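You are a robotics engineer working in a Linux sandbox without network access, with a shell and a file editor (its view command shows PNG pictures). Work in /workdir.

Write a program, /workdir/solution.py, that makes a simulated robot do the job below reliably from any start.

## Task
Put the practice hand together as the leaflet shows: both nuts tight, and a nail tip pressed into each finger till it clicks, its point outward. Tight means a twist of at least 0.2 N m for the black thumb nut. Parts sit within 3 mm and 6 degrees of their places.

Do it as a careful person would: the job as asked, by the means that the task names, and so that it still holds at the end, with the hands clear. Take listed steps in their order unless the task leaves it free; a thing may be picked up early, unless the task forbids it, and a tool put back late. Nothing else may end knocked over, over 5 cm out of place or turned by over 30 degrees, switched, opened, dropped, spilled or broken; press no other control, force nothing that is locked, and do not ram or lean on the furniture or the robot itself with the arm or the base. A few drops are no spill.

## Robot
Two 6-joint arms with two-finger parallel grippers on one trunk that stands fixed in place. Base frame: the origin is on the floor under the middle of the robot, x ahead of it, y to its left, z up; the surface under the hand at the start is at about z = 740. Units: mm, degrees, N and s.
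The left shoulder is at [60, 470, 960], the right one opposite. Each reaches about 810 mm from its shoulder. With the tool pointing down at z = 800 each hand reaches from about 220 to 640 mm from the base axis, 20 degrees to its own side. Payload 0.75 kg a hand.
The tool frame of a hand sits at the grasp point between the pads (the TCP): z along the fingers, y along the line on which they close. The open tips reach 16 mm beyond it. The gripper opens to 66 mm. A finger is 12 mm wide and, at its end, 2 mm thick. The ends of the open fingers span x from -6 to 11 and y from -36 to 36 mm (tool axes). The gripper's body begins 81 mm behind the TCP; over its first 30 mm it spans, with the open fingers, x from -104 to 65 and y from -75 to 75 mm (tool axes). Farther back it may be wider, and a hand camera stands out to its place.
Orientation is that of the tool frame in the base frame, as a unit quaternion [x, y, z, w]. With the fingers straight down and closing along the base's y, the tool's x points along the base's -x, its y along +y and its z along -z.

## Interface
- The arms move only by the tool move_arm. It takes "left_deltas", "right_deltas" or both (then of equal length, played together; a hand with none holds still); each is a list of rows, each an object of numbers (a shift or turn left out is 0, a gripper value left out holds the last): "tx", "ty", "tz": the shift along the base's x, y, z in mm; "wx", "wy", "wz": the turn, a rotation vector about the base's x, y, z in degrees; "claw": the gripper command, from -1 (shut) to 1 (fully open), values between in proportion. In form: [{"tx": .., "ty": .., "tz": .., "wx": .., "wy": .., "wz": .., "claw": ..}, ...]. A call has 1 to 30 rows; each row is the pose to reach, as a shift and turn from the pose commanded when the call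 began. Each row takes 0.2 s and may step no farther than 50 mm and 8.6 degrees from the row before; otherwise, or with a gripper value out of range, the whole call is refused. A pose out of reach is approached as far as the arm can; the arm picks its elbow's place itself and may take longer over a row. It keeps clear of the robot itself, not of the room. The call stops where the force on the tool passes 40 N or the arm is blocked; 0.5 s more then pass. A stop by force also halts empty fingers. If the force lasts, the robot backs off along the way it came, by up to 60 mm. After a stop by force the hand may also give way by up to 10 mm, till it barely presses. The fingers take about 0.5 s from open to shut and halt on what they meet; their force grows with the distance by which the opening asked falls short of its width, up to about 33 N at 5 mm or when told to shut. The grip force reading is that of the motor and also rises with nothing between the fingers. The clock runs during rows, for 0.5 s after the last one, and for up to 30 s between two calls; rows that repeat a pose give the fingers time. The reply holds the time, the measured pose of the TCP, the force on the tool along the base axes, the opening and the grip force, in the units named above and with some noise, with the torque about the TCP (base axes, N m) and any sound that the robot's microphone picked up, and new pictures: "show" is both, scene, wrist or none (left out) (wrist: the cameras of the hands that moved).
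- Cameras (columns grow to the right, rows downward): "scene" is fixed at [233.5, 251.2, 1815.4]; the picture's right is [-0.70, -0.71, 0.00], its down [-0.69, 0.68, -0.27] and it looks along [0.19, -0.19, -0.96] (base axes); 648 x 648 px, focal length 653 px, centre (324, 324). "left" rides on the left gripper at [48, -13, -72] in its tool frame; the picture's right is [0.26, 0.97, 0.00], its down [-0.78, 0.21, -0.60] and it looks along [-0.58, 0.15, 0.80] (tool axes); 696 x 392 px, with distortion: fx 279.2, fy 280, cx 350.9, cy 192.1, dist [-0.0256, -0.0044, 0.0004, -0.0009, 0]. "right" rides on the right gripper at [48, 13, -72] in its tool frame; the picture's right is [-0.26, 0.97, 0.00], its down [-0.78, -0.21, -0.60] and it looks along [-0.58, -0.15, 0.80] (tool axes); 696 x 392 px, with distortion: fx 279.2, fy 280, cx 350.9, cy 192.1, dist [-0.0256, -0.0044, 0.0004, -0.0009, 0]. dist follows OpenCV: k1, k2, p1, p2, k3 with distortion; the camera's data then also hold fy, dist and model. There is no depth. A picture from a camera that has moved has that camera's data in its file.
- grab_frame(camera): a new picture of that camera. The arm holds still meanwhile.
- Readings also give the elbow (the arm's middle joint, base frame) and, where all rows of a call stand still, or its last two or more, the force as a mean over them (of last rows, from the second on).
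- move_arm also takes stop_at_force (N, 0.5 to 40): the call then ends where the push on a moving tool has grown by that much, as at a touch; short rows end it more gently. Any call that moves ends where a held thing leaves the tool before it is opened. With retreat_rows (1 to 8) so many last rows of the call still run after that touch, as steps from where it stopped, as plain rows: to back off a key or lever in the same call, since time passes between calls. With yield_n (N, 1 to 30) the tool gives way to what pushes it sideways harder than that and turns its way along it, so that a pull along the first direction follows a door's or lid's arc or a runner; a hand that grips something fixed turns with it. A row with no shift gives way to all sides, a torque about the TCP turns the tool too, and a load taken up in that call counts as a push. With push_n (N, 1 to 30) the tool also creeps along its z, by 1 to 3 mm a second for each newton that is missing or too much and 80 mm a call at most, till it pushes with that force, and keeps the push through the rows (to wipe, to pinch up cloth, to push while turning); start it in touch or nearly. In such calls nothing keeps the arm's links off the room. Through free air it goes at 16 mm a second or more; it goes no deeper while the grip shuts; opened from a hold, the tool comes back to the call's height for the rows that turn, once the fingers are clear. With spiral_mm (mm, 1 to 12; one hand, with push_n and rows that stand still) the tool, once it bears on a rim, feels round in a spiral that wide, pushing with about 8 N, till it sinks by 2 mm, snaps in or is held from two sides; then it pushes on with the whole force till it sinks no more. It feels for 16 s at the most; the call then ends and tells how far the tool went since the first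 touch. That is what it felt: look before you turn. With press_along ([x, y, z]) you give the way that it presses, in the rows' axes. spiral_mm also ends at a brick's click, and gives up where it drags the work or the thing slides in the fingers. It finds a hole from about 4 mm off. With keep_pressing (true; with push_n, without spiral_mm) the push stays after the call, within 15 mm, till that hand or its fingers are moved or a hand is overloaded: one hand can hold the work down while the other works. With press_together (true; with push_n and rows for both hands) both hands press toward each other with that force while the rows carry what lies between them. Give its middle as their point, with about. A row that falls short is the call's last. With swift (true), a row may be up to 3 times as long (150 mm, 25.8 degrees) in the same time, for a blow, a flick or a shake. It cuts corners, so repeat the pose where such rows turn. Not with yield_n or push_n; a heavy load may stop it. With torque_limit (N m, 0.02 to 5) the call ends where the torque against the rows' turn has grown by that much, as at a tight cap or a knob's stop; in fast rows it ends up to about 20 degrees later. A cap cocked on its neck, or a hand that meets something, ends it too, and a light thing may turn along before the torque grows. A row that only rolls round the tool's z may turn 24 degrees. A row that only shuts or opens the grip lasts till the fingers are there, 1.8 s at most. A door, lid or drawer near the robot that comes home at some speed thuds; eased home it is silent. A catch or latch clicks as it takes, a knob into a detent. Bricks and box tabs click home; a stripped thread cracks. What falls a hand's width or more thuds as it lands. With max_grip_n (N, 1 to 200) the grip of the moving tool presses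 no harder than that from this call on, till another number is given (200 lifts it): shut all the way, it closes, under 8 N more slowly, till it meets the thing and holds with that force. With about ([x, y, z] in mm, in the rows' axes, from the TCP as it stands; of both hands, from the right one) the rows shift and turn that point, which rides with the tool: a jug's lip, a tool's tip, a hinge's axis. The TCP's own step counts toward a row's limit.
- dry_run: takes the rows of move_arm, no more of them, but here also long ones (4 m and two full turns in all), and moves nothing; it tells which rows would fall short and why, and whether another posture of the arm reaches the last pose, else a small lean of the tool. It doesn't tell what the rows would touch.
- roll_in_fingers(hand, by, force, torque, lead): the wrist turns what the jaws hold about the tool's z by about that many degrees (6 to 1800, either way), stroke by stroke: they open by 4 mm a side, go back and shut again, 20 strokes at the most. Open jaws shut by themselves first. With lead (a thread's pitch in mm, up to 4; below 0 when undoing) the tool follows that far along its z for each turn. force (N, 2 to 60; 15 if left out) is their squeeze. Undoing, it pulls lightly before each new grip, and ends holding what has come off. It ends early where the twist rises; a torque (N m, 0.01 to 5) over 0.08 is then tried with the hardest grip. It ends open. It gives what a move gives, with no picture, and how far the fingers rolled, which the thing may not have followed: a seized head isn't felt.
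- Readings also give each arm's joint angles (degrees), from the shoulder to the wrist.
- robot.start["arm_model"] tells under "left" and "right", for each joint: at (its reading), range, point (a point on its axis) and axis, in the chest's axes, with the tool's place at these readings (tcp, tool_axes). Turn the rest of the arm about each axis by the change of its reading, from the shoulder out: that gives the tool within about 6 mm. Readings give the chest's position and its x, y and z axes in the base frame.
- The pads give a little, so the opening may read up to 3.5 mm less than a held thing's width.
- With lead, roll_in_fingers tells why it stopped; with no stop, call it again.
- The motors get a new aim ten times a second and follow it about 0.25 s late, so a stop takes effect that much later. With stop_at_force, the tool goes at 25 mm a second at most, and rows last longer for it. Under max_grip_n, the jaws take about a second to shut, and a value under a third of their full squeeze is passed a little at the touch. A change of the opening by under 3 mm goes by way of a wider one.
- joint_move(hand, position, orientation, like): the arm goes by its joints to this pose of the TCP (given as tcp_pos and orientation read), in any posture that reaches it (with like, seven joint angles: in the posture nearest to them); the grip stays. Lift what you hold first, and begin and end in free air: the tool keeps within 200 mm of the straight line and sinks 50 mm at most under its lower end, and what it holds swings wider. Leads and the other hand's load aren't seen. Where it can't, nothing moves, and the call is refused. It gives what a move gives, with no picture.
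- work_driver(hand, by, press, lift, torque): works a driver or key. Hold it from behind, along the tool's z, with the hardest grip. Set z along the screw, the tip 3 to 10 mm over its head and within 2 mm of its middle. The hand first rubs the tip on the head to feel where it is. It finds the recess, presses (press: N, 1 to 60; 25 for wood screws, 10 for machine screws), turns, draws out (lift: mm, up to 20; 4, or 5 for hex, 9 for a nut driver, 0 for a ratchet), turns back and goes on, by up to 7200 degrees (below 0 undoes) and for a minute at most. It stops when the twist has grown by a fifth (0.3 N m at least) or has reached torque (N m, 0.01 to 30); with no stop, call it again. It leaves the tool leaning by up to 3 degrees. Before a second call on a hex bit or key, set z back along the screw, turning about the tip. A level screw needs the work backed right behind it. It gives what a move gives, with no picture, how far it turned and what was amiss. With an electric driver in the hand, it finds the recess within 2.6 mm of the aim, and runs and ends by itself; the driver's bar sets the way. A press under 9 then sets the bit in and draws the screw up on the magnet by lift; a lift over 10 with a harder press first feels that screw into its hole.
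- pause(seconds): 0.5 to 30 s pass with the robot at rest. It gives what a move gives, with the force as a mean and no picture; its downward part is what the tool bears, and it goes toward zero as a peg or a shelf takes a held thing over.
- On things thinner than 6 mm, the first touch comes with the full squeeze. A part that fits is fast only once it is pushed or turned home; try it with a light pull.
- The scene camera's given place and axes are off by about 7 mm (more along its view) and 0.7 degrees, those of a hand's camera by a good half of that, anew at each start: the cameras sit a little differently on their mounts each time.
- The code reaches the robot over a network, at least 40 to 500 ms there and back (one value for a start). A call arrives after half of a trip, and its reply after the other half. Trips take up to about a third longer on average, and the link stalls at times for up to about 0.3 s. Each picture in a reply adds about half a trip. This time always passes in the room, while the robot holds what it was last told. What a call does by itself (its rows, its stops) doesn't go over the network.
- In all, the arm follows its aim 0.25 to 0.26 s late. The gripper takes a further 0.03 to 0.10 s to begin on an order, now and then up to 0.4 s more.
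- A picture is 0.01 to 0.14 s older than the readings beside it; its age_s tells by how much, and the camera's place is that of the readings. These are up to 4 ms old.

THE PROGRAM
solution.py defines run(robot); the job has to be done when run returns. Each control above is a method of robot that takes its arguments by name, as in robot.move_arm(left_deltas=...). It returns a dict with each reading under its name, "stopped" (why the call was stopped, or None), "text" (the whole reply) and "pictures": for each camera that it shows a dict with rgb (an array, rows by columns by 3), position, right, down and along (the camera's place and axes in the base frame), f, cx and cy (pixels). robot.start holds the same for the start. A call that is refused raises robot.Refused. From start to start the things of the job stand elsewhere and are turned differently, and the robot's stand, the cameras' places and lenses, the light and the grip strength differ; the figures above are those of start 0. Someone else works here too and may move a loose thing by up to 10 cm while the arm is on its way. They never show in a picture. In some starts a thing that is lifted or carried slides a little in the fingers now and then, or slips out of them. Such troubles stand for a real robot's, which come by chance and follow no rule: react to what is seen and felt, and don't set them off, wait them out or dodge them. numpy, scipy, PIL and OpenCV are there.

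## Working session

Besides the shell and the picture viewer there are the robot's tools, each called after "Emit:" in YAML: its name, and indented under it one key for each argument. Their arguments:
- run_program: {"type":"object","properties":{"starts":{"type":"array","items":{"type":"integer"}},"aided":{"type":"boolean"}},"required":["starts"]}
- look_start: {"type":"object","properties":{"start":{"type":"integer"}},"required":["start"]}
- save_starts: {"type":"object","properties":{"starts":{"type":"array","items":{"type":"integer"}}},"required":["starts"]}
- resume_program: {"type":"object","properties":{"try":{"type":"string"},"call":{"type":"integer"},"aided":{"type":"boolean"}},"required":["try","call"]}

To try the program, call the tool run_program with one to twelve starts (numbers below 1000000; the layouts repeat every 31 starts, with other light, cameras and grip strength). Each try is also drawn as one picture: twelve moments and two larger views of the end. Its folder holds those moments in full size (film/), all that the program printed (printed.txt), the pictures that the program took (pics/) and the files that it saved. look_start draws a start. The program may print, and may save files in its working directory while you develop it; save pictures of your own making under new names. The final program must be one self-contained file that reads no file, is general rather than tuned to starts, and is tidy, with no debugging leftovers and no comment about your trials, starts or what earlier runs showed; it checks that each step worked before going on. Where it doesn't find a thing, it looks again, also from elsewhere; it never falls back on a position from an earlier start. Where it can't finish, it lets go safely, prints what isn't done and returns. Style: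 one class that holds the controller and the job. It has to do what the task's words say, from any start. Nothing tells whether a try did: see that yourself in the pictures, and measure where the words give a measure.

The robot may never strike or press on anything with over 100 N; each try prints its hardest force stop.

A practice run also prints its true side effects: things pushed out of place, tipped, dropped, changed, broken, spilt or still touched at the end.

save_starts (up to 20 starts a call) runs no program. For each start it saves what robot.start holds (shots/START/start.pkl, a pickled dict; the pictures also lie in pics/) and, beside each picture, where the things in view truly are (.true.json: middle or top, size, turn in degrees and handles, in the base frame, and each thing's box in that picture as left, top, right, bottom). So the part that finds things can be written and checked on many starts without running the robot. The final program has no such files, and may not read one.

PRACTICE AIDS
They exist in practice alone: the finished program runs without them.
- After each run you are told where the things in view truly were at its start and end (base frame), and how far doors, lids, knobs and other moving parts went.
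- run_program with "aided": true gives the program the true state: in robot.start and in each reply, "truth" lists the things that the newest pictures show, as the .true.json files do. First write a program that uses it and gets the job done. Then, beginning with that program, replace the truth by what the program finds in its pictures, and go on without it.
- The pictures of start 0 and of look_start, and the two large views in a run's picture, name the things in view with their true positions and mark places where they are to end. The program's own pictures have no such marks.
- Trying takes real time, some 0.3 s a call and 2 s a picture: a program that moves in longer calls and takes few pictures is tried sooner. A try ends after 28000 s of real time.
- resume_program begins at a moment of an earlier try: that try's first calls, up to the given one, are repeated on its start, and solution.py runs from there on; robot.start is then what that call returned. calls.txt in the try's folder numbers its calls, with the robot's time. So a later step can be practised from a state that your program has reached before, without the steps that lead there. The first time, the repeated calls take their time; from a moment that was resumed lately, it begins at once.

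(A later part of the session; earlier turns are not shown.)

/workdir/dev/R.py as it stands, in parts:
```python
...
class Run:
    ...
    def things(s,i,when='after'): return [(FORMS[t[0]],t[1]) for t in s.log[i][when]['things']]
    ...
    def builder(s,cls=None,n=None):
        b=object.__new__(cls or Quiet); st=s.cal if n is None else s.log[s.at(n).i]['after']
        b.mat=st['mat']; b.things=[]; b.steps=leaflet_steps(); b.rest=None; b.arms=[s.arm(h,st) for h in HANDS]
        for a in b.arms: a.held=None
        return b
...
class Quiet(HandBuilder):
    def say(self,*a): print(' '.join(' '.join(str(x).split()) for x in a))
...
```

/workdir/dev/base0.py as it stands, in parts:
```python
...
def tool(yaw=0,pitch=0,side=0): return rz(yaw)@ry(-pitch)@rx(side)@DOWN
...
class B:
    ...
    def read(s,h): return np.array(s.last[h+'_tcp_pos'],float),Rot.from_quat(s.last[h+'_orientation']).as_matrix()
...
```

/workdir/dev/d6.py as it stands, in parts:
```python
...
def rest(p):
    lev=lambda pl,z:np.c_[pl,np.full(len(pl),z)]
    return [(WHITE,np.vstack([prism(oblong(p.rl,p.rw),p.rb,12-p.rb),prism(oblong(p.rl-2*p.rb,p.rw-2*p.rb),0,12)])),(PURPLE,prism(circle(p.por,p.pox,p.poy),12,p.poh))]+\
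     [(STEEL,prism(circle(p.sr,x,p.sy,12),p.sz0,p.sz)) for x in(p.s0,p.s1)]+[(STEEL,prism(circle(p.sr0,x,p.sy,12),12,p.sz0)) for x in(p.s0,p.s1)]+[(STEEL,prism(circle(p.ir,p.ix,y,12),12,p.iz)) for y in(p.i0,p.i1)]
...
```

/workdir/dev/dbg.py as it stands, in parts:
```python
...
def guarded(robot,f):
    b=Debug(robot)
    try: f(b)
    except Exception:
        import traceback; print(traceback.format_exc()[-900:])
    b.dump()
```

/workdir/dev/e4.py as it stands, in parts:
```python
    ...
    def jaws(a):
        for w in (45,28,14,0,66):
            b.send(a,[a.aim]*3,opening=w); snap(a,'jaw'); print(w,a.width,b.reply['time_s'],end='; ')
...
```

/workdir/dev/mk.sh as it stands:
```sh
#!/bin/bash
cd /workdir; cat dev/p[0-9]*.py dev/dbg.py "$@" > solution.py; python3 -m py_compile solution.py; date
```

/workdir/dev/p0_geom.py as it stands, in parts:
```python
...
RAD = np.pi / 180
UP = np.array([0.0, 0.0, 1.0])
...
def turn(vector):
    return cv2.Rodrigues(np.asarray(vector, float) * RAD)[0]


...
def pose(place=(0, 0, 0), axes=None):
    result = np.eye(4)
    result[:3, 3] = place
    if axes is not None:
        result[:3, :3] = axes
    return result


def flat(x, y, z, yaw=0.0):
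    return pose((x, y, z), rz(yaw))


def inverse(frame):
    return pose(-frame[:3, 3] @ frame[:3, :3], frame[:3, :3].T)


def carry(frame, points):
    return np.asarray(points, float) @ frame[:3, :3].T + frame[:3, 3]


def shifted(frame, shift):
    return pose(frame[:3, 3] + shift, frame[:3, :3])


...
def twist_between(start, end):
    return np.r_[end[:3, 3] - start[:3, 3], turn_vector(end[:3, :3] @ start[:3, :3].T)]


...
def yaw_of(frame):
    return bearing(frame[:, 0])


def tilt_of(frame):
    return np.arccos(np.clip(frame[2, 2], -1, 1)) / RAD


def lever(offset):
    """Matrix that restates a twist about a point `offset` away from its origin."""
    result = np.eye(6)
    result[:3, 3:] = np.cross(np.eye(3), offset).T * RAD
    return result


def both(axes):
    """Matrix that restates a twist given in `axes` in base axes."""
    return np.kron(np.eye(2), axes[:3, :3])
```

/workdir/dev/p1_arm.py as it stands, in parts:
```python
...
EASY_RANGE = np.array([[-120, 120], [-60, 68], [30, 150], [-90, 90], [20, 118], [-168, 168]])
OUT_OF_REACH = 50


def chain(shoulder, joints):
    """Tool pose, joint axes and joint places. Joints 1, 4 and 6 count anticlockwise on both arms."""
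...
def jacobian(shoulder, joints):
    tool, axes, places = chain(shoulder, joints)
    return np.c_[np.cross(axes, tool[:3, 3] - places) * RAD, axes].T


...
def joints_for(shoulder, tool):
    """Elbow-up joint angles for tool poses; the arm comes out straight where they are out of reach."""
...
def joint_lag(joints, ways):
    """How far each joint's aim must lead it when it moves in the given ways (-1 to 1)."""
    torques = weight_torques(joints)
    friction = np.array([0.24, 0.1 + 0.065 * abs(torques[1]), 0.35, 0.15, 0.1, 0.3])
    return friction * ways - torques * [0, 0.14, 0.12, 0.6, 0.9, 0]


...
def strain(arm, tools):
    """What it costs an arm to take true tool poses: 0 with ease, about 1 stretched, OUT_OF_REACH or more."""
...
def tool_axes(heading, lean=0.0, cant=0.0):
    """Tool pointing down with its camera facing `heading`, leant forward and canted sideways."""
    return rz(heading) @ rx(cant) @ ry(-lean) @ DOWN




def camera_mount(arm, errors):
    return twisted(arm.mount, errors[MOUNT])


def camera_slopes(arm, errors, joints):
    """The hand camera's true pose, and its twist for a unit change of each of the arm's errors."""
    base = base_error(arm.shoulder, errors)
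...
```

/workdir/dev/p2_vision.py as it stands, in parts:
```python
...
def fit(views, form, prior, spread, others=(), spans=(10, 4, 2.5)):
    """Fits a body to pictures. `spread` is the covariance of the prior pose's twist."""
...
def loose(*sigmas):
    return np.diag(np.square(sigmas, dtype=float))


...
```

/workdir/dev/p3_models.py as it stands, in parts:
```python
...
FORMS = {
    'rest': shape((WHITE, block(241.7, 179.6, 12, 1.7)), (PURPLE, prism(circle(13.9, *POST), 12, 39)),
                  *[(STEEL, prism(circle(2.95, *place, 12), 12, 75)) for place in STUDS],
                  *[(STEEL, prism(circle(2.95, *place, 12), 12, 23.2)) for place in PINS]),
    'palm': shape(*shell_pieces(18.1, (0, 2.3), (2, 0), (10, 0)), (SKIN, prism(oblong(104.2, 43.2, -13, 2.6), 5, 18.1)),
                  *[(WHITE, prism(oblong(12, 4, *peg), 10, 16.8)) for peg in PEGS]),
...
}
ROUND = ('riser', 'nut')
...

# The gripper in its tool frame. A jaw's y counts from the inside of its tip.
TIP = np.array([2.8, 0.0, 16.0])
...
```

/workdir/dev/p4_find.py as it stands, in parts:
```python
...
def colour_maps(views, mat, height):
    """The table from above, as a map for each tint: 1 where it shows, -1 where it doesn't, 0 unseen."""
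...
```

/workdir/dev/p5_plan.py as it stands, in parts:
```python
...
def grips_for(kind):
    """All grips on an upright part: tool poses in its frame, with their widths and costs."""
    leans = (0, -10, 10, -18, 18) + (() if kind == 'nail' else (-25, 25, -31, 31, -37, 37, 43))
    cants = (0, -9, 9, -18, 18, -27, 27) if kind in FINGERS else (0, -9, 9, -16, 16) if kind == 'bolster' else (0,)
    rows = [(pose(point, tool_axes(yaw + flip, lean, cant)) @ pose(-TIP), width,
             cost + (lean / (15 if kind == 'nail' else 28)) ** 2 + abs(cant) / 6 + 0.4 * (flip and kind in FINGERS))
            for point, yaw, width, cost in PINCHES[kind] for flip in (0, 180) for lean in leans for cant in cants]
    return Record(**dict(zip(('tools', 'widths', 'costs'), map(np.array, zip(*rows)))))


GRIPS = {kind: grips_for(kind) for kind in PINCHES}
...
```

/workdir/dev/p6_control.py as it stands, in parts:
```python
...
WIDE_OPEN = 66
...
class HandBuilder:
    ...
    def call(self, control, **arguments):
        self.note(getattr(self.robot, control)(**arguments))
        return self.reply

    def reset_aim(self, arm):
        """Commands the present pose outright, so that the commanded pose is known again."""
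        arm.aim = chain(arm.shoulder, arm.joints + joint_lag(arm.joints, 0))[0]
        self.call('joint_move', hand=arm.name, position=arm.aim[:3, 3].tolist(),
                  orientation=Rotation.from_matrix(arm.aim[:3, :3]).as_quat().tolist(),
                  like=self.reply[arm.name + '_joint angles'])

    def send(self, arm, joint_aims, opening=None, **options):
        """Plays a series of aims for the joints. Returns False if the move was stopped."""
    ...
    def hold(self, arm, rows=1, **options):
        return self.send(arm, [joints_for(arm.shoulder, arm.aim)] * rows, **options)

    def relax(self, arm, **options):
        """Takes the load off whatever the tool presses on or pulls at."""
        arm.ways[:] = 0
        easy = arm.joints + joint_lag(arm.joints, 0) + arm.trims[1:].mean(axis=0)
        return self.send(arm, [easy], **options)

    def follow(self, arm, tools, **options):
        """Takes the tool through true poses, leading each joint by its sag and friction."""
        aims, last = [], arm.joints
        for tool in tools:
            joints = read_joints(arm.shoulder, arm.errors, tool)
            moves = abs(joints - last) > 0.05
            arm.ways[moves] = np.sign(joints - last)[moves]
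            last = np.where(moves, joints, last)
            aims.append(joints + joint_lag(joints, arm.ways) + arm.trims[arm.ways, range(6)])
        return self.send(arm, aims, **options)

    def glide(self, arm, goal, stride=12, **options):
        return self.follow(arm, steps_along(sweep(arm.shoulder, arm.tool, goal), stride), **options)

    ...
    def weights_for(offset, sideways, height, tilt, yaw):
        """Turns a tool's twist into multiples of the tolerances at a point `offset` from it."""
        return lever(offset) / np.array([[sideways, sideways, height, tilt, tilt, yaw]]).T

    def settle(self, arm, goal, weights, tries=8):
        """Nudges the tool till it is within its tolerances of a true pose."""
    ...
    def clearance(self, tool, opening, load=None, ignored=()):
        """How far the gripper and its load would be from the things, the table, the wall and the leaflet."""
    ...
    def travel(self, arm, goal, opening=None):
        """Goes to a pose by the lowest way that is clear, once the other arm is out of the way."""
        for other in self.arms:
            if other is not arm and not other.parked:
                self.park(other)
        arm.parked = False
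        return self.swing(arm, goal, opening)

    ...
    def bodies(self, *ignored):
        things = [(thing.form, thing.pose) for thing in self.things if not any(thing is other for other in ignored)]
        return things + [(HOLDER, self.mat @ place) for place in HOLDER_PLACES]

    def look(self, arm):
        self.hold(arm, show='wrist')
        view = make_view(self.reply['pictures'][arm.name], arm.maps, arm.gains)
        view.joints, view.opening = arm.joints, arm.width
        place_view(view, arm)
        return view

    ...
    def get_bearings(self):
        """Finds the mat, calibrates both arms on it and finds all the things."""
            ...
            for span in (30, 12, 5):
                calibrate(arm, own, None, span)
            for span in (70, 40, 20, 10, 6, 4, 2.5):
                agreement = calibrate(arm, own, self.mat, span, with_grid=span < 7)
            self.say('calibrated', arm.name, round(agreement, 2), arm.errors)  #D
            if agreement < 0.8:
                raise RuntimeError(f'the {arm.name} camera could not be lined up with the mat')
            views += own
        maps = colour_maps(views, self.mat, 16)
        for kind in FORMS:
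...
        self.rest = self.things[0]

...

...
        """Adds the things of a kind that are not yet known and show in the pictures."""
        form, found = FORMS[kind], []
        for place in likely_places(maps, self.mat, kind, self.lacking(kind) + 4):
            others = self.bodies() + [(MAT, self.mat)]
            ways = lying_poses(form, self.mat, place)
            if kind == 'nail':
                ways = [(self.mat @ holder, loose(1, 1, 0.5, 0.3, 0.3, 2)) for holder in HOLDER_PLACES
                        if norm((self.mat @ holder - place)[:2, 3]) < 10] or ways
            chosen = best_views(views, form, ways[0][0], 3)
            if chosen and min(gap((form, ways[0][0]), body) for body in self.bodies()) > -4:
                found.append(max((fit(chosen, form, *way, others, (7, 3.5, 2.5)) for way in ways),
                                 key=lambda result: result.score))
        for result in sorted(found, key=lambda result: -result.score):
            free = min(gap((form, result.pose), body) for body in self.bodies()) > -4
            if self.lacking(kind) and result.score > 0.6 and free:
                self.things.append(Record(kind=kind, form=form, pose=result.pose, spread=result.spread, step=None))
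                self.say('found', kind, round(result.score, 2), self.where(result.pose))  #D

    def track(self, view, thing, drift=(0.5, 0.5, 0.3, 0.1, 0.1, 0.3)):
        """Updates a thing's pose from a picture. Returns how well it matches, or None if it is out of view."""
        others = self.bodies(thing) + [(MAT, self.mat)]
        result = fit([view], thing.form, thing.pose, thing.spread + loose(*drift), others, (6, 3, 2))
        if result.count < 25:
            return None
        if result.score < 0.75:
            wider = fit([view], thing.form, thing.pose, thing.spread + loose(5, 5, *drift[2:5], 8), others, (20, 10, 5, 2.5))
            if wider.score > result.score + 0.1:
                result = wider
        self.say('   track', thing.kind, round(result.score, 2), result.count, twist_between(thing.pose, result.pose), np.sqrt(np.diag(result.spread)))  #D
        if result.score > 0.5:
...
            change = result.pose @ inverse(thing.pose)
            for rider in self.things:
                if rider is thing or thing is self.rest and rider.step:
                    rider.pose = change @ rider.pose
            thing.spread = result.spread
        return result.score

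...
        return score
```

View /workdir/v/a.png

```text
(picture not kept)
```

```bash
cd /workdir/dev && cat > p7_skills.py <<'E'
    # ------------------------------------------------------------ choosing grips

    def seat_of(self, step):
        """Where a step's part belongs now."""
        if step.base is None:
            return self.rest.pose @ step.seat
        return (step.base.part.pose if step.base.part else self.seat_of(step.base)) @ step.seat

    def crowding(self, tool, width, ignored):
        """What it costs to have the jaws round a part here, for want of room."""
        room = self.clearance(tool, min(width + 6, WIDE_OPEN), None, ignored)
        return OUT_OF_REACH if room < 0 else max(3 - room, 0) / 3

    @staticmethod
    def grip_strains(arm, kind, frames, rise):
        """The strain of each grip (rows) on a part at each pose (columns), and `rise` above it."""
        tools = np.array(frames)[None] @ GRIPS[kind].tools[:, None]
        return np.maximum(strain(arm, tools), strain(arm, pose(UP * rise) @ tools))

    def direct_move(self, thing, step):
        """The best way for one arm to take a part from where it lies to its seat."""
        grips, best = GRIPS[thing.kind], Record(cost=OUT_OF_REACH)
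        turns = [flat(0, 0, 0, yaw) for yaw in range(0, 360, SYMMETRY.get(thing.kind, 360))]
        seats = self.seat_of(step) @ turns
        ignored = [thing] + ([step.base.part] if thing.kind == 'nail' else [])
        for arm in self.arms:
            costs = (grips.costs[:, None] + self.grip_strains(arm, thing.kind, [thing.pose], 30) +
                     self.grip_strains(arm, thing.kind, seats, step.entry + 10))
            costs += 0.2 * abs(joints_for(arm.shoulder, seats[None] @ grips.tools[:, None])[..., 5]) / 90
            costs += 0.1 * abs(joints_for(arm.shoulder, thing.pose @ grips.tools[:, None])[..., 5]) / 90
            if thing.kind == 'nut':
                costs[grips.costs > 0] = OUT_OF_REACH
            for index in np.argsort(costs, axis=None)[:60]:
                row, column = np.unravel_index(index, costs.shape)
                if costs[row, column] >= best.cost:
                    break
                grip, width = grips.tools[row], grips.widths[row]
                cost = costs[row, column] + sum(self.crowding(frame @ grip, width, ignored)
                                                for frame in (thing.pose, seats[column]))
                if cost < best.cost:
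                    best = Record(cost=cost, arm=arm, thing=thing, grip=grip, width=width, turn=turns[column])
        return best

    # ------------------------------------------------------------ handling parts

    def pick(self, move):
        arm, thing = move.arm, move.thing
        opening = min(move.width + 20, WIDE_OPEN)
        self.travel(arm, thing.pose @ move.grip @ pose([0, 0, -38]), WIDE_OPEN)
        if (self.track(self.look(arm), thing, (2, 2, 0.5, 0.3, 0.3, 2)) or 0) < 0.6:
            raise RuntimeError(f'the {thing.kind} is not where it was')
        goal = thing.pose @ move.grip
        self.hold(arm, opening=opening)
        self.glide(arm, goal, 8)
        self.track(self.look(arm), thing)
        goal = thing.pose @ move.grip
        self.settle(arm, goal, self.weights_for(goal[:3, :3] @ TIP, 0.7, 0.5, 1, 1.5), 4)
        self.hold(arm, opening=0, max_grip_n=60)
        self.say('   closed', arm.width, self.reply[arm.name + '_grip_force'], twist_between(arm.tool, goal))  #D
        if not -5 < arm.width - move.width < 4:
            raise RuntimeError(f'the jaws missed the {thing.kind}')
        arm.held, thing.local, thing.width = thing, inverse(arm.tool) @ thing.pose, arm.width
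        thing.local[1, 3] -= carry(thing.local @ move.grip, TIP)[1]
        self.glide(arm, shifted(arm.tool, UP * 22), 6)
        self.track_held(self.look(arm), arm)

    def insert(self, move, step):
        arm, thing = move.arm, move.thing
        base = step.base.part if step.base else self.rest

        def tool_at(height):
            return shifted(self.seat_of(step) @ move.turn, UP * height) @ inverse(thing.local)

        def offset():
            return carry(inverse(self.seat_of(step)) @ thing.pose, step.mouth) - step.mouth

        self.travel(arm, tool_at(step.entry + 14))
        weights = self.weights_for(carry(thing.pose, step.mouth) - arm.tool[:3, 3], 0.35, 1, 0.8, 20 / step.span)
        for height in (3, 2):
            view = self.look(arm)
            self.track_held(view, arm)
            self.track(view, base)
            if height == 3:
                self.glide(arm, tool_at(step.entry + height), 4)
            self.settle(arm, tool_at(step.entry + height), weights)
        self.say('  above', offset(), arm.force)  #D
        for height in (step.entry - 4, -1):
            self.glide(arm, tool_at(height), 1.5 if height > 0 else 4)
            self.say('  down', height, offset(), arm.force)  #D
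            self.track_held(self.look(arm), arm)
            self.say('  seen', height, offset(), twist_between(self.seat_of(step) @ move.turn, thing.pose)[3:])  #D
        if offset()[2] > 2 and thing.kind not in ('nut', 'nail'):
            raise RuntimeError(f'the {step.name} did not go on')

    def release(self, arm, width):
        thing = arm.held
        self.relax(arm)
        arm.held = None
        self.hold(arm, opening=min(width + 6, WIDE_OPEN))
        self.glide(arm, arm.tool @ pose([0, 0, -30]), 6)
        return thing

    def assemble(self, count=99):
        self.get_bearings()
        for step in self.steps[:count]:
            move = min((self.direct_move(thing, step) for thing in self.things
                        if thing.kind == step.kind and not thing.step), key=lambda move: move.cost)
            self.say('STEP', step.name, round(move.cost, 2))  #D
            self.say('  ', move.arm.name, carry(move.grip, TIP), 180 - tilt_of(move.grip))  #D
            self.pick(move)
            self.insert(move, step)
            self.release(move.arm, move.width)
            step.part, move.thing.step = move.thing, step
            self.hold(move.arm, opening=WIDE_OPEN)
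            view = self.look(move.arm)
            self.track(view, self.rest)
            move.thing.pose = self.seat_of(step) @ move.turn
            self.track(view, move.thing, (1, 1, 1, 1, 1, 2))
            self.say('  final', twist_between(self.seat_of(step) @ move.turn, move.thing.pose))  #D
E
python3 - <<'E'
import re
p='/workdir/dev/p6_control.py'; s=open(p).read()
old=s[s.index("    def track_held("):]
new='''    def track_held(self, view, arm):
        """Updates how the held part sits in the jaws."""
        thing = arm.held
        restate = lever(thing.pose[:3, 3] - carry(arm.tool, TIP)) @ both(arm.tool)
        thing.spread = restate @ loose(0.7, 0.3, 0.5, 1.5, 2, 1.5) @ restate.T
        score = self.track(view, thing, (0.1,) * 6)
        thing.local = inverse(arm.tool) @ thing.pose
        return score

'''
s=s.replace(old,new)
s=s.replace("""        for kind in FORMS:
            self.identify(views, kind)
""","""        maps = colour_maps(views, self.mat, 16)
        for kind in FORMS:
            self.identify(views, maps, kind)
""").replace("def identify(self, views, kind):","def identify(self, views, maps, kind):").replace("""        maps = colour_maps(views, self.mat, 16)
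        for place""","        for place")
s=s.replace("""        if result.score > 0.5:
            change""","""        if result.score > 0.5:
            if thing.kind in ROUND:
                result.pose = result.pose @ flat(0, 0, 0, yaw_of(inverse(result.pose) @ thing.pose))
            change""")
open(p,'w').write(s)
p='/workdir/dev/p3_models.py'; s=open(p).read()
s=s.replace("ROUND = ('riser', 'nut')\n","ROUND = ('riser', 'nut')\nSYMMETRY = {'riser': 15, 'nut': 15, 'bolster': 180}\n")
open(p,'w').write(s)
E
echo 'def run(robot): guarded(robot,lambda b:b.assemble(10))' > e7.py; ./mk.sh dev/e7.py
python3 - <<'E'
import sys,time; sys.path.insert(0,'/workdir/dev')
from R import *
r=Run(10,23); b=r.builder(); vs=[r.view(i) for i in r.idx]
t=time.time(); maps=colour_maps(vs,b.mat,16); print(time.time()-t)
b.say=lambda *a:0
for k in FORMS: b.identify(vs,maps,k)
print(time.time()-t); b.rest=b.things[0]
for step in b.steps:
    t=time.time()
    m=min((b.direct_move(th,step) for th in b.things if th.kind==step.kind and not th.step),key=lambda m:m.cost)
    if m.cost>=50: print(step.name,'none'); continue
    print(step.name,round(m.cost,2),m.arm.name,carry(m.grip,TIP),round(180-tilt_of(m.grip)),joints_for(m.arm.shoulder,m.thing.pose@m.grip).round(),joints_for(m.arm.shoulder,b.seat_of(step)@m.turn@m.grip).round(),round(time.time()-t,2))
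    m.thing.pose=b.seat_of(step); m.thing.step=step; step.part=m.thing
E
```

```text
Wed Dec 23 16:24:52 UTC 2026Traceback (most recent call last):
  File "<stdin>", line 2, in <module>
  File "/workdir/dev/R.py", line 1, in <module>
    from V import *
  File "/workdir/dev/V.py", line 4, in <module>
    for _f in sorted(glob.glob('/workdir/dev/p[0-9]*.py')): exec(compile(open(_f).read(),_f,'exec'))
                                                                 ~~~~~~~^^^^^^^^^^^^^^^^^^^^^^^^^^^
  File "/workdir/dev/p7_skills.py", line 3
    def seat_of(self, step):
IndentationError: unexpected indent
```

```bash
cd /workdir/dev && python3 - <<'E'
s=open('V.py').read()
s=s.replace("for _f in sorted(glob.glob('/workdir/dev/p[0-9]*.py')): exec(compile(open(_f).read(),_f,'exec'))","_src=''.join(open(_f).read() for _f in sorted(glob.glob('/workdir/dev/p[0-9]*.py'))); open('/tmp/all.py','w').write(_src); exec(compile(_src,'/tmp/all.py','exec'))")
open('V.py','w').write(s)
E
cat > t1.py <<'E'
import sys,time; sys.path.insert(0,'/workdir/dev')
from R import *
r=Run(10,23); b=r.builder(); vs=[r.view(i) for i in r.idx]
t=time.time(); maps=colour_maps(vs,b.mat,16); print(time.time()-t)
b.say=lambda *a:0
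for k in FORMS: b.identify(vs,maps,k)
print(time.time()-t); b.rest=b.things[0]
for step in b.steps:
    t=time.time()
    m=min((b.direct_move(th,step) for th in b.things if th.kind==step.kind and not th.step),key=lambda m:m.cost)
    if m.cost>=50: print(step.name,'none'); continue
    print(step.name,round(m.cost,2),m.arm.name,carry(m.grip,TIP),round(180-tilt_of(m.grip)),joints_for(m.arm.shoulder,m.thing.pose@m.grip).round(),joints_for(m.arm.shoulder,b.seat_of(step)@m.turn@m.grip).round(),round(time.time()-t,2))
    m.thing.pose=b.seat_of(step); m.thing.step=step; step.part=m.thing
E
python3 t1.py
```

```text
1.5466055870056152
13.13856053352356
rear riser 0.01 left [0. 0. 8.] 0 [-23.  29. 109.   0.  42.   7.] [-44.  46.  72.  -0.  62.  -1.] 0.08
front riser 0.47 left [0. 0. 8.] 18 [-23.  55.  60.   9.  48. -27.] [-47.  44.  78.  -5.  40.  13.] 0.08
bolster 3.3 left [-45.   0.  14.] 31 [-34.  56.  61.  -9.  93. -16.] [-68.  65.  41.  32.  67.  99.] 0.02
palm shell 0.29 left [-40.    0.    5.5] 0 [-29.  58.  52.   0.  70. 151.] [-45.  45.  70.  -0.  64.  43.] 0.0
thumb 0.73 right [6. 0. 8.] 10 [ -2.  47.  75.  12.  59. -99.] [59. 51. 58. -3. 62. 18.] 0.0
index finger 0.56 right [-1.  0.  8.] 0 [26. 48. 72.  0. 60. 26.] [ 53.  51.  58.  -0.  72. -25.] 0.01
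middle finger 1.15 right [12.  0.  8.] 0 [ 10.  36.  96.   2.  50. 128.] [ 49.  50.  59.  -0.  71. 141.] 0.03
ring finger none
little finger 1.66 right [0. 0. 8.] 25 [ 60.  35. 103. -23.  60.  -9.] [ 38.  58.  47.  25.  68. 101.] 0.01
domed shell 1.75 left [-40.   0.   5.] 18 [-12.  52.  67.   4.  44. -11.] [ -49.   56.   49.   11.   90. -143.] 0.01
rear nut 0.02 left [0. 0. 6.] 0 [-65.  41.  87.  12.  46.  18.] [-44.  42.  71.  -0.  68.  -1.] 0.04
front nut none
nail of the thumb 0.52 right [-0.5  0.   0.5] 10 [ 23.  23. 121.  -9.  27.  30.] [60. 46. 67. -3. 58. 19.] 0.02
nail of the index finger 0.09 right [-0.5  0.   0.5] 0 [ 27.  29. 108.   0.  43.  27.] [ 51.  43.  71.  -0.  66. -27.] 0.02
nail of the middle finger 0.13 right [-0.5  0.   0.5] 0 [ 33.  32. 101.   0.  46.  34.] [ 47.  46.  66.  -0.  68. -41.] 0.01
nail of the ring finger 0.6 right [-0.5  0.   0.5] 0 [38. 37. 93. -0. 50. 39.] [ 46.  54.  50.  -0.  76. -52.] 0.01
nail of the little finger 2.2 right [-0.5  0.   0.5] 10 [  47.   37.   92.  -11.   44. -125.] [ 41.  60.  40.  10.  77. 110.] 0.0
```

```bash
cd /workdir/dev && python3 - <<'E'
p='p1_arm.py'; s=open(p).read()
s=s.replace("OUT_OF_REACH = 50\n","OUT_OF_REACH = 50\n# Degrees that each joint gives under one N m.\nJOINT_GIVE = np.array([0.2, 0.14, 0.12, 0.6, 0.9, 1.0])\n")
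s=s.replace("torques * [0, 0.14, 0.12, 0.6, 0.9, 0]","torques * JOINT_GIVE")
s=s.replace("DOWN\n\n\n\n\ndef camera_mount","DOWN\n\n\ndef camera_mount")
open(p,'w').write(s)
p='p6_control.py'; s=open(p).read()
s=s.replace('''    def follow(self, arm, tools, **options):''','''    def press(self, arm, force, rows=4, **options):
        """Builds up a force on what the tool touches, without meaning to move it."""
        torques = np.asarray(force) @ jacobian(arm.shoulder, arm.joints)[:3] / RAD / 1000
        arm.ways[:] = np.sign(torques) * (abs(torques) > 0.2)
        easy = arm.joints + joint_lag(arm.joints, arm.ways) + arm.trims[arm.ways, range(6)]
        return self.send(arm, [easy + torques * JOINT_GIVE * (row + 1) / rows for row in range(rows)], **options)

    def follow(self, arm, tools, **options):''')
open(p,'w').write(s)
p='p5_plan.py'; s=open(p).read()
s=s.replace("    rows = [(pose(point, tool_axes(yaw + flip, lean, cant)) @ pose(-TIP), width,","    tip = TIP * [kind != 'nut', 1, 1]\n    rows = [(pose(point, tool_axes(yaw + flip, lean, cant)) @ pose(-tip), width,")
open(p,'w').write(s)
E
cat > e7.py <<'E'
def go(self):
    self.get_bearings()
    for step in self.steps:
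        if step.base and not step.base.part: continue
        move = min((self.direct_move(thing, step) for thing in self.things if thing.kind == step.kind and not thing.step), key=lambda move: move.cost, default=Record(cost=99))
        self.say('STEP', step.name, round(move.cost, 2))
        if move.cost>=50: continue
        arm=move.arm
        self.say('  ', move.arm.name, carry(move.grip, TIP), round(180 - tilt_of(move.grip)))
        self.pick(move)
        self.insert(move, step)
        if step.kind=='nut':
            for k in range(10):
                r=self.call('roll_in_fingers',hand=arm.name,by=360,force=15,torque=0.3,lead=2)
                self.say('ROLL',r['stopped'],[l for l in r['text'].split('\n') if not l.startswith(('left_','right_','chest','time'))],carry(inverse(self.seat_of(step)),carry(arm.tool,[0,0,16])),arm.width)
                arm.held=None
                self.reset_aim(arm)
                v=self.look(arm)
                best=max((fit([v],move.thing.form,shifted(self.seat_of(step),UP*z),loose(.3,.3,3,.5,.5,1),self.bodies(move.thing),(5,3)) for z in (0,4,8,12)),key=lambda f:f.score)
                self.say('  nut at',round(best.score,2),twist_between(self.seat_of(step),best.pose))
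                if r['stopped']: break
        if step.kind=='nail':
            for f in (8,16,24):
                self.press(arm,-f*UP)
                self.say('  press',f,carry(inverse(self.seat_of(step))@move.thing.pose,[0,0,0]),arm.force,arm.width)
        self.release(move.arm, move.width)
        step.part, move.thing.step = move.thing, step
        self.hold(move.arm, opening=WIDE_OPEN)
        view = self.look(move.arm)
        self.track(view, self.rest)
        move.thing.pose = self.seat_of(step) @ move.turn
        self.track(view, move.thing, (1, 1, 1, 1, 1, 2))
        self.say('  final', twist_between(self.seat_of(step) @ move.turn, move.thing.pose))
def run(robot): guarded(robot,go)
E
./mk.sh dev/e7.py
```

```text
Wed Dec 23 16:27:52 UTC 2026
```

Emit:
run_program:
  starts: [23,54,85,116]

```text
start 23: the program ran to its end; ended at 224 s after 122 calls; force stops 0; side effects: hand rest is still touched; picture: runs/011_start23/film.png
truly, at the start (base frame, mm): hand rest middle [423.0, 22.0, 784.0], turned 3.0 degrees; round riser middle [626.0, 259.0, 749.0], turned 120.0 degrees; round riser middle [420.0, 321.0, 755.0], turned -6.0 degrees; finger bolster middle [359.0, 213.0, 760.0], turned 164.0 degrees; palm shell middle [517.0, 205.0, 755.0], turned -90.0 degrees; practice thumb middle [572.0, -443.0, 749.0], turned 1.0 degrees; medium practice finger middle [591.0, -57.0, 755.0], turned 168.0 degrees; long practice finger middle [499.0, -368.0, 755.0], turned -29.0 degrees; medium practice finger middle [522.0, -234.0, 755.0], turned -90.0 degrees; short practice finger middle [297.0, -182.0, 752.0], turned 168.0 degrees; domed hand shell middle [603.0, 361.0, 753.0], turned -93.0 degrees; black thumb nut middle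 [601.0, -154.0, 752.0], turned 77.0 degrees; black thumb nut middle [299.0, 39.0, 747.0], turned 2.0 degrees; red nail tip middle [408.0, -130.0, 757.0], turned -90.0 degrees; red nail tip middle [408.0, -180.0, 757.0], turned -90.0 degrees; red nail tip middle [408.0, -230.0, 757.0], turned -90.0 degrees
truly, at the end (base frame, mm): hand rest middle [423.0, 22.0, 784.0], turned 3.0 degrees; round riser middle [677.0, 317.0, 749.0], turned 156.0 degrees; round riser middle [429.0, 115.0, 767.0], turned -19.0 degrees; finger bolster middle [359.0, 213.0, 760.0], turned 164.0 degrees; palm shell middle [517.0, 205.0, 755.0], turned -90.0 degrees; practice thumb middle [572.0, -443.0, 749.0], turned 1.0 degrees; medium practice finger middle [591.0, -57.0, 755.0], turned 168.0 degrees; long practice finger middle [499.0, -368.0, 755.0], turned -29.0 degrees; medium practice finger middle [522.0, -234.0, 755.0], turned -90.0 degrees; short practice finger middle [297.0, -182.0, 752.0], turned 168.0 degrees; domed hand shell middle [603.0, 361.0, 753.0], turned -93.0 degrees; black thumb nut middle [601.0, -154.0, 752.0], turned 77.0 degrees; black thumb nut middle [299.0, 39.0, 747.0], turned 2.0 degrees; red nail tip middle [408.0, -130.0, 757.0], turned -90.0 degrees; red nail tip middle [408.0, -180.0, 757.0], turned -90.0 degrees; red nail tip middle [408.0, -230.0, 757.0], turned -90.0 degrees
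Traceback (most recent call last):
  File "solution.py", line 1359, in guarded
    try: f(b)
         ~^^^
  File "solution.py", line 1373, in go
    self.insert(move, step)
    ~~~~~~~~~~~^^^^^^^^^^^^
  File "solution.py", line 1304, in insert
    raise RuntimeError(f'the {step.name} did not go on')
RuntimeError: the front riser did not go on

wall 196 cpu 28

start 54: the program ran to its end; ended at 498 s after 165 calls; force stops 0; side effects: none; picture: runs/011_start54/film.png
truly, at the start (base frame, mm): hand rest middle [423.0, 22.0, 784.0], turned 3.0 degrees; round riser middle [626.0, 259.0, 749.0], turned 121.0 degrees; round riser middle [420.0, 321.0, 755.0], turned -6.0 degrees; finger bolster middle [359.0, 213.0, 760.0], turned 164.0 degrees; palm shell middle [517.0, 205.0, 755.0], turned -90.0 degrees; practice thumb middle [573.0, -443.0, 749.0], turned 1.0 degrees; medium practice finger middle [591.0, -57.0, 755.0], turned 168.0 degrees; long practice finger middle [500.0, -368.0, 755.0], turned -29.0 degrees; medium practice finger middle [522.0, -234.0, 755.0], turned -90.0 degrees; short practice finger middle [297.0, -182.0, 752.0], turned 168.0 degrees; domed hand shell middle [603.0, 361.0, 753.0], turned -93.0 degrees; black thumb nut middle [601.0, -154.0, 752.0], turned 77.0 degrees; black thumb nut middle [299.0, 39.0, 747.0], turned 2.0 degrees; red nail tip middle [408.0, -130.0, 757.0], turned -90.0 degrees; red nail tip middle [408.0, -180.0, 757.0], turned -90.0 degrees; red nail tip middle [408.0, -230.0, 757.0], turned -90.0 degrees
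truly, at the end (base frame, mm): hand rest middle [425.0, 21.0, 784.0], turned 2.0 degrees; round riser middle [432.0, 115.0, 767.0], turned 67.0 degrees; round riser middle [420.0, 321.0, 755.0], turned -6.0 degrees; finger bolster middle [438.0, -61.0, 772.0], turned 2.0 degrees; palm shell middle [517.0, 205.0, 755.0], turned -90.0 degrees; practice thumb middle [573.0, -443.0, 749.0], turned 1.0 degrees; medium practice finger middle [591.0, -57.0, 755.0], turned 168.0 degrees; long practice finger middle [500.0, -368.0, 755.0], turned -28.0 degrees; medium practice finger middle [522.0, -234.0, 755.0], turned -90.0 degrees; short practice finger middle [296.0, -181.0, 749.0], turned 171.0 degrees; domed hand shell middle [603.0, 361.0, 753.0], turned -93.0 degrees; black thumb nut middle [601.0, -154.0, 752.0], turned 77.0 degrees; black thumb nut middle [431.0, 114.0, 820.0], turned 103.0 degrees; red nail tip middle [408.0, -130.0, 757.0], turned -90.0 degrees; red nail tip middle [408.0, -180.0, 757.0], turned -90.0 degrees; red nail tip middle [408.0, -230.0, 757.0], turned -90.0 degrees
wall 398 cpu 30

start 85: the program ran to its end; ended at 183 s after 83 calls; force stops 0; side effects: hand riser is still touched; hand riser does not stay where it was left; picture: runs/011_start85/film.png
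truly, at the start (base frame, mm): hand rest middle [423.0, 22.0, 784.0], turned 3.0 degrees; round riser middle [626.0, 259.0, 749.0], turned 120.0 degrees; round riser middle [420.0, 321.0, 755.0], turned -6.0 degrees; finger bolster middle [359.0, 213.0, 760.0], turned 164.0 degrees; palm shell middle [517.0, 205.0, 755.0], turned -90.0 degrees; practice thumb middle [572.0, -443.0, 749.0], turned 1.0 degrees; medium practice finger middle [591.0, -57.0, 755.0], turned 168.0 degrees; long practice finger middle [499.0, -368.0, 755.0], turned -29.0 degrees; medium practice finger middle [522.0, -234.0, 755.0], turned -90.0 degrees; short practice finger middle [297.0, -182.0, 752.0], turned 168.0 degrees; domed hand shell middle [603.0, 361.0, 753.0], turned -93.0 degrees; black thumb nut middle [601.0, -154.0, 752.0], turned 77.0 degrees; black thumb nut middle [299.0, 39.0, 747.0], turned 2.0 degrees; red nail tip middle [408.0, -130.0, 757.0], turned -90.0 degrees; red nail tip middle [408.0, -180.0, 757.0], turned -90.0 degrees; red nail tip middle [408.0, -230.0, 757.0], turned -90.0 degrees
truly, at the end (base frame, mm): hand rest middle [422.0, 24.0, 784.0], turned 3.0 degrees; round riser middle [626.0, 259.0, 749.0], turned 120.0 degrees; round riser middle [436.0, 109.0, 776.0], turned 33.0 degrees; finger bolster middle [359.0, 213.0, 760.0], turned 164.0 degrees; palm shell middle [517.0, 205.0, 755.0], turned -90.0 degrees; practice thumb middle [572.0, -443.0, 749.0], turned 1.0 degrees; medium practice finger middle [591.0, -57.0, 755.0], turned 168.0 degrees; long practice finger middle [499.0, -368.0, 755.0], turned -29.0 degrees; medium practice finger middle [522.0, -234.0, 755.0], turned -90.0 degrees; short practice finger middle [297.0, -182.0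, 752.0], turned 168.0 degrees; domed hand shell middle [603.0, 361.0, 753.0], turned -93.0 degrees; black thumb nut middle [601.0, -154.0, 752.0], turned 77.0 degrees; black thumb nut middle [299.0, 39.0, 747.0], turned 2.0 degrees; red nail tip middle [408.0, -130.0, 757.0], turned -90.0 degrees; red nail tip middle [408.0, -180.0, 757.0], turned -90.0 degrees; red nail tip middle [408.0, -230.0, 757.0], turned -90.0 degrees
Traceback (most recent call last):
  File "solution.py", line 1359, in guarded
    try: f(b)
         ~^^^
  File "solution.py", line 1373, in go
    self.insert(move, step)
    ~~~~~~~~~~~^^^^^^^^^^^^
  File "solution.py", line 1304, in insert
    raise RuntimeError(f'the {step.name} did not go on')
RuntimeError: the rear riser did not go on

wall 163 cpu 27

start 116: the program ran to its end; ended at 164 s after 79 calls; force stops 0; side effects: hand riser is still touched; picture: runs/011_start116/film.png
truly, at the start (base frame, mm): hand rest middle [423.0, 22.0, 784.0], turned 3.0 degrees; round riser middle [626.0, 259.0, 749.0], turned 120.0 degrees; round riser middle [420.0, 321.0, 755.0], turned -6.0 degrees; finger bolster middle [359.0, 213.0, 760.0], turned 164.0 degrees; palm shell middle [517.0, 205.0, 755.0], turned -90.0 degrees; practice thumb middle [572.0, -443.0, 749.0], turned 1.0 degrees; medium practice finger middle [591.0, -57.0, 755.0], turned 168.0 degrees; long practice finger middle [499.0, -368.0, 755.0], turned -29.0 degrees; medium practice finger middle [522.0, -234.0, 755.0], turned -90.0 degrees; short practice finger middle [297.0, -182.0, 752.0], turned 168.0 degrees; domed hand shell middle [603.0, 361.0, 753.0], turned -93.0 degrees; black thumb nut middle [601.0, -154.0, 752.0], turned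 77.0 degrees; black thumb nut middle [299.0, 39.0, 747.0], turned 2.0 degrees; red nail tip middle [408.0, -130.0, 757.0], turned -90.0 degrees; red nail tip middle [408.0, -180.0, 757.0], turned -90.0 degrees; red nail tip middle [408.0, -230.0, 757.0], turned -90.0 degrees
truly, at the end (base frame, mm): hand rest middle [422.0, 24.0, 784.0], turned 3.0 degrees; round riser middle [626.0, 259.0, 749.0], turned 120.0 degrees; round riser middle [435.0, 109.0, 782.0], turned 48.0 degrees; finger bolster middle [359.0, 213.0, 760.0], turned 164.0 degrees; palm shell middle [517.0, 205.0, 755.0], turned -90.0 degrees; practice thumb middle [572.0, -443.0, 749.0], turned 1.0 degrees; medium practice finger middle [591.0, -57.0, 755.0], turned 168.0 degrees; long practice finger middle [500.0, -368.0, 755.0], turned -29.0 degrees; medium practice finger middle [522.0, -234.0, 755.0], turned -90.0 degrees; short practice finger middle [297.0, -182.0, 752.0], turned 168.0 degrees; domed hand shell middle [603.0, 361.0, 753.0], turned -93.0 degrees; black thumb nut middle [601.0, -154.0, 752.0], turned 77.0 degrees; black thumb nut middle [299.0, 39.0, 747.0], turned 2.0 degrees; red nail tip middle [408.0, -130.0, 757.0], turned -90.0 degrees; red nail tip middle [408.0, -180.0, 757.0], turned -90.0 degrees; red nail tip middle [408.0, -230.0, 757.0], turned -90.0 degrees
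Traceback (most recent call last):
  File "solution.py", line 1359, in guarded
    try: f(b)
         ~^^^
  File "solution.py", line 1373, in go
    self.insert(move, step)
    ~~~~~~~~~~~^^^^^^^^^^^^
  File "solution.py", line 1304, in insert
    raise RuntimeError(f'the {step.name} did not go on')
RuntimeError: the rear riser did not go on

wall 154 cpu 26
```

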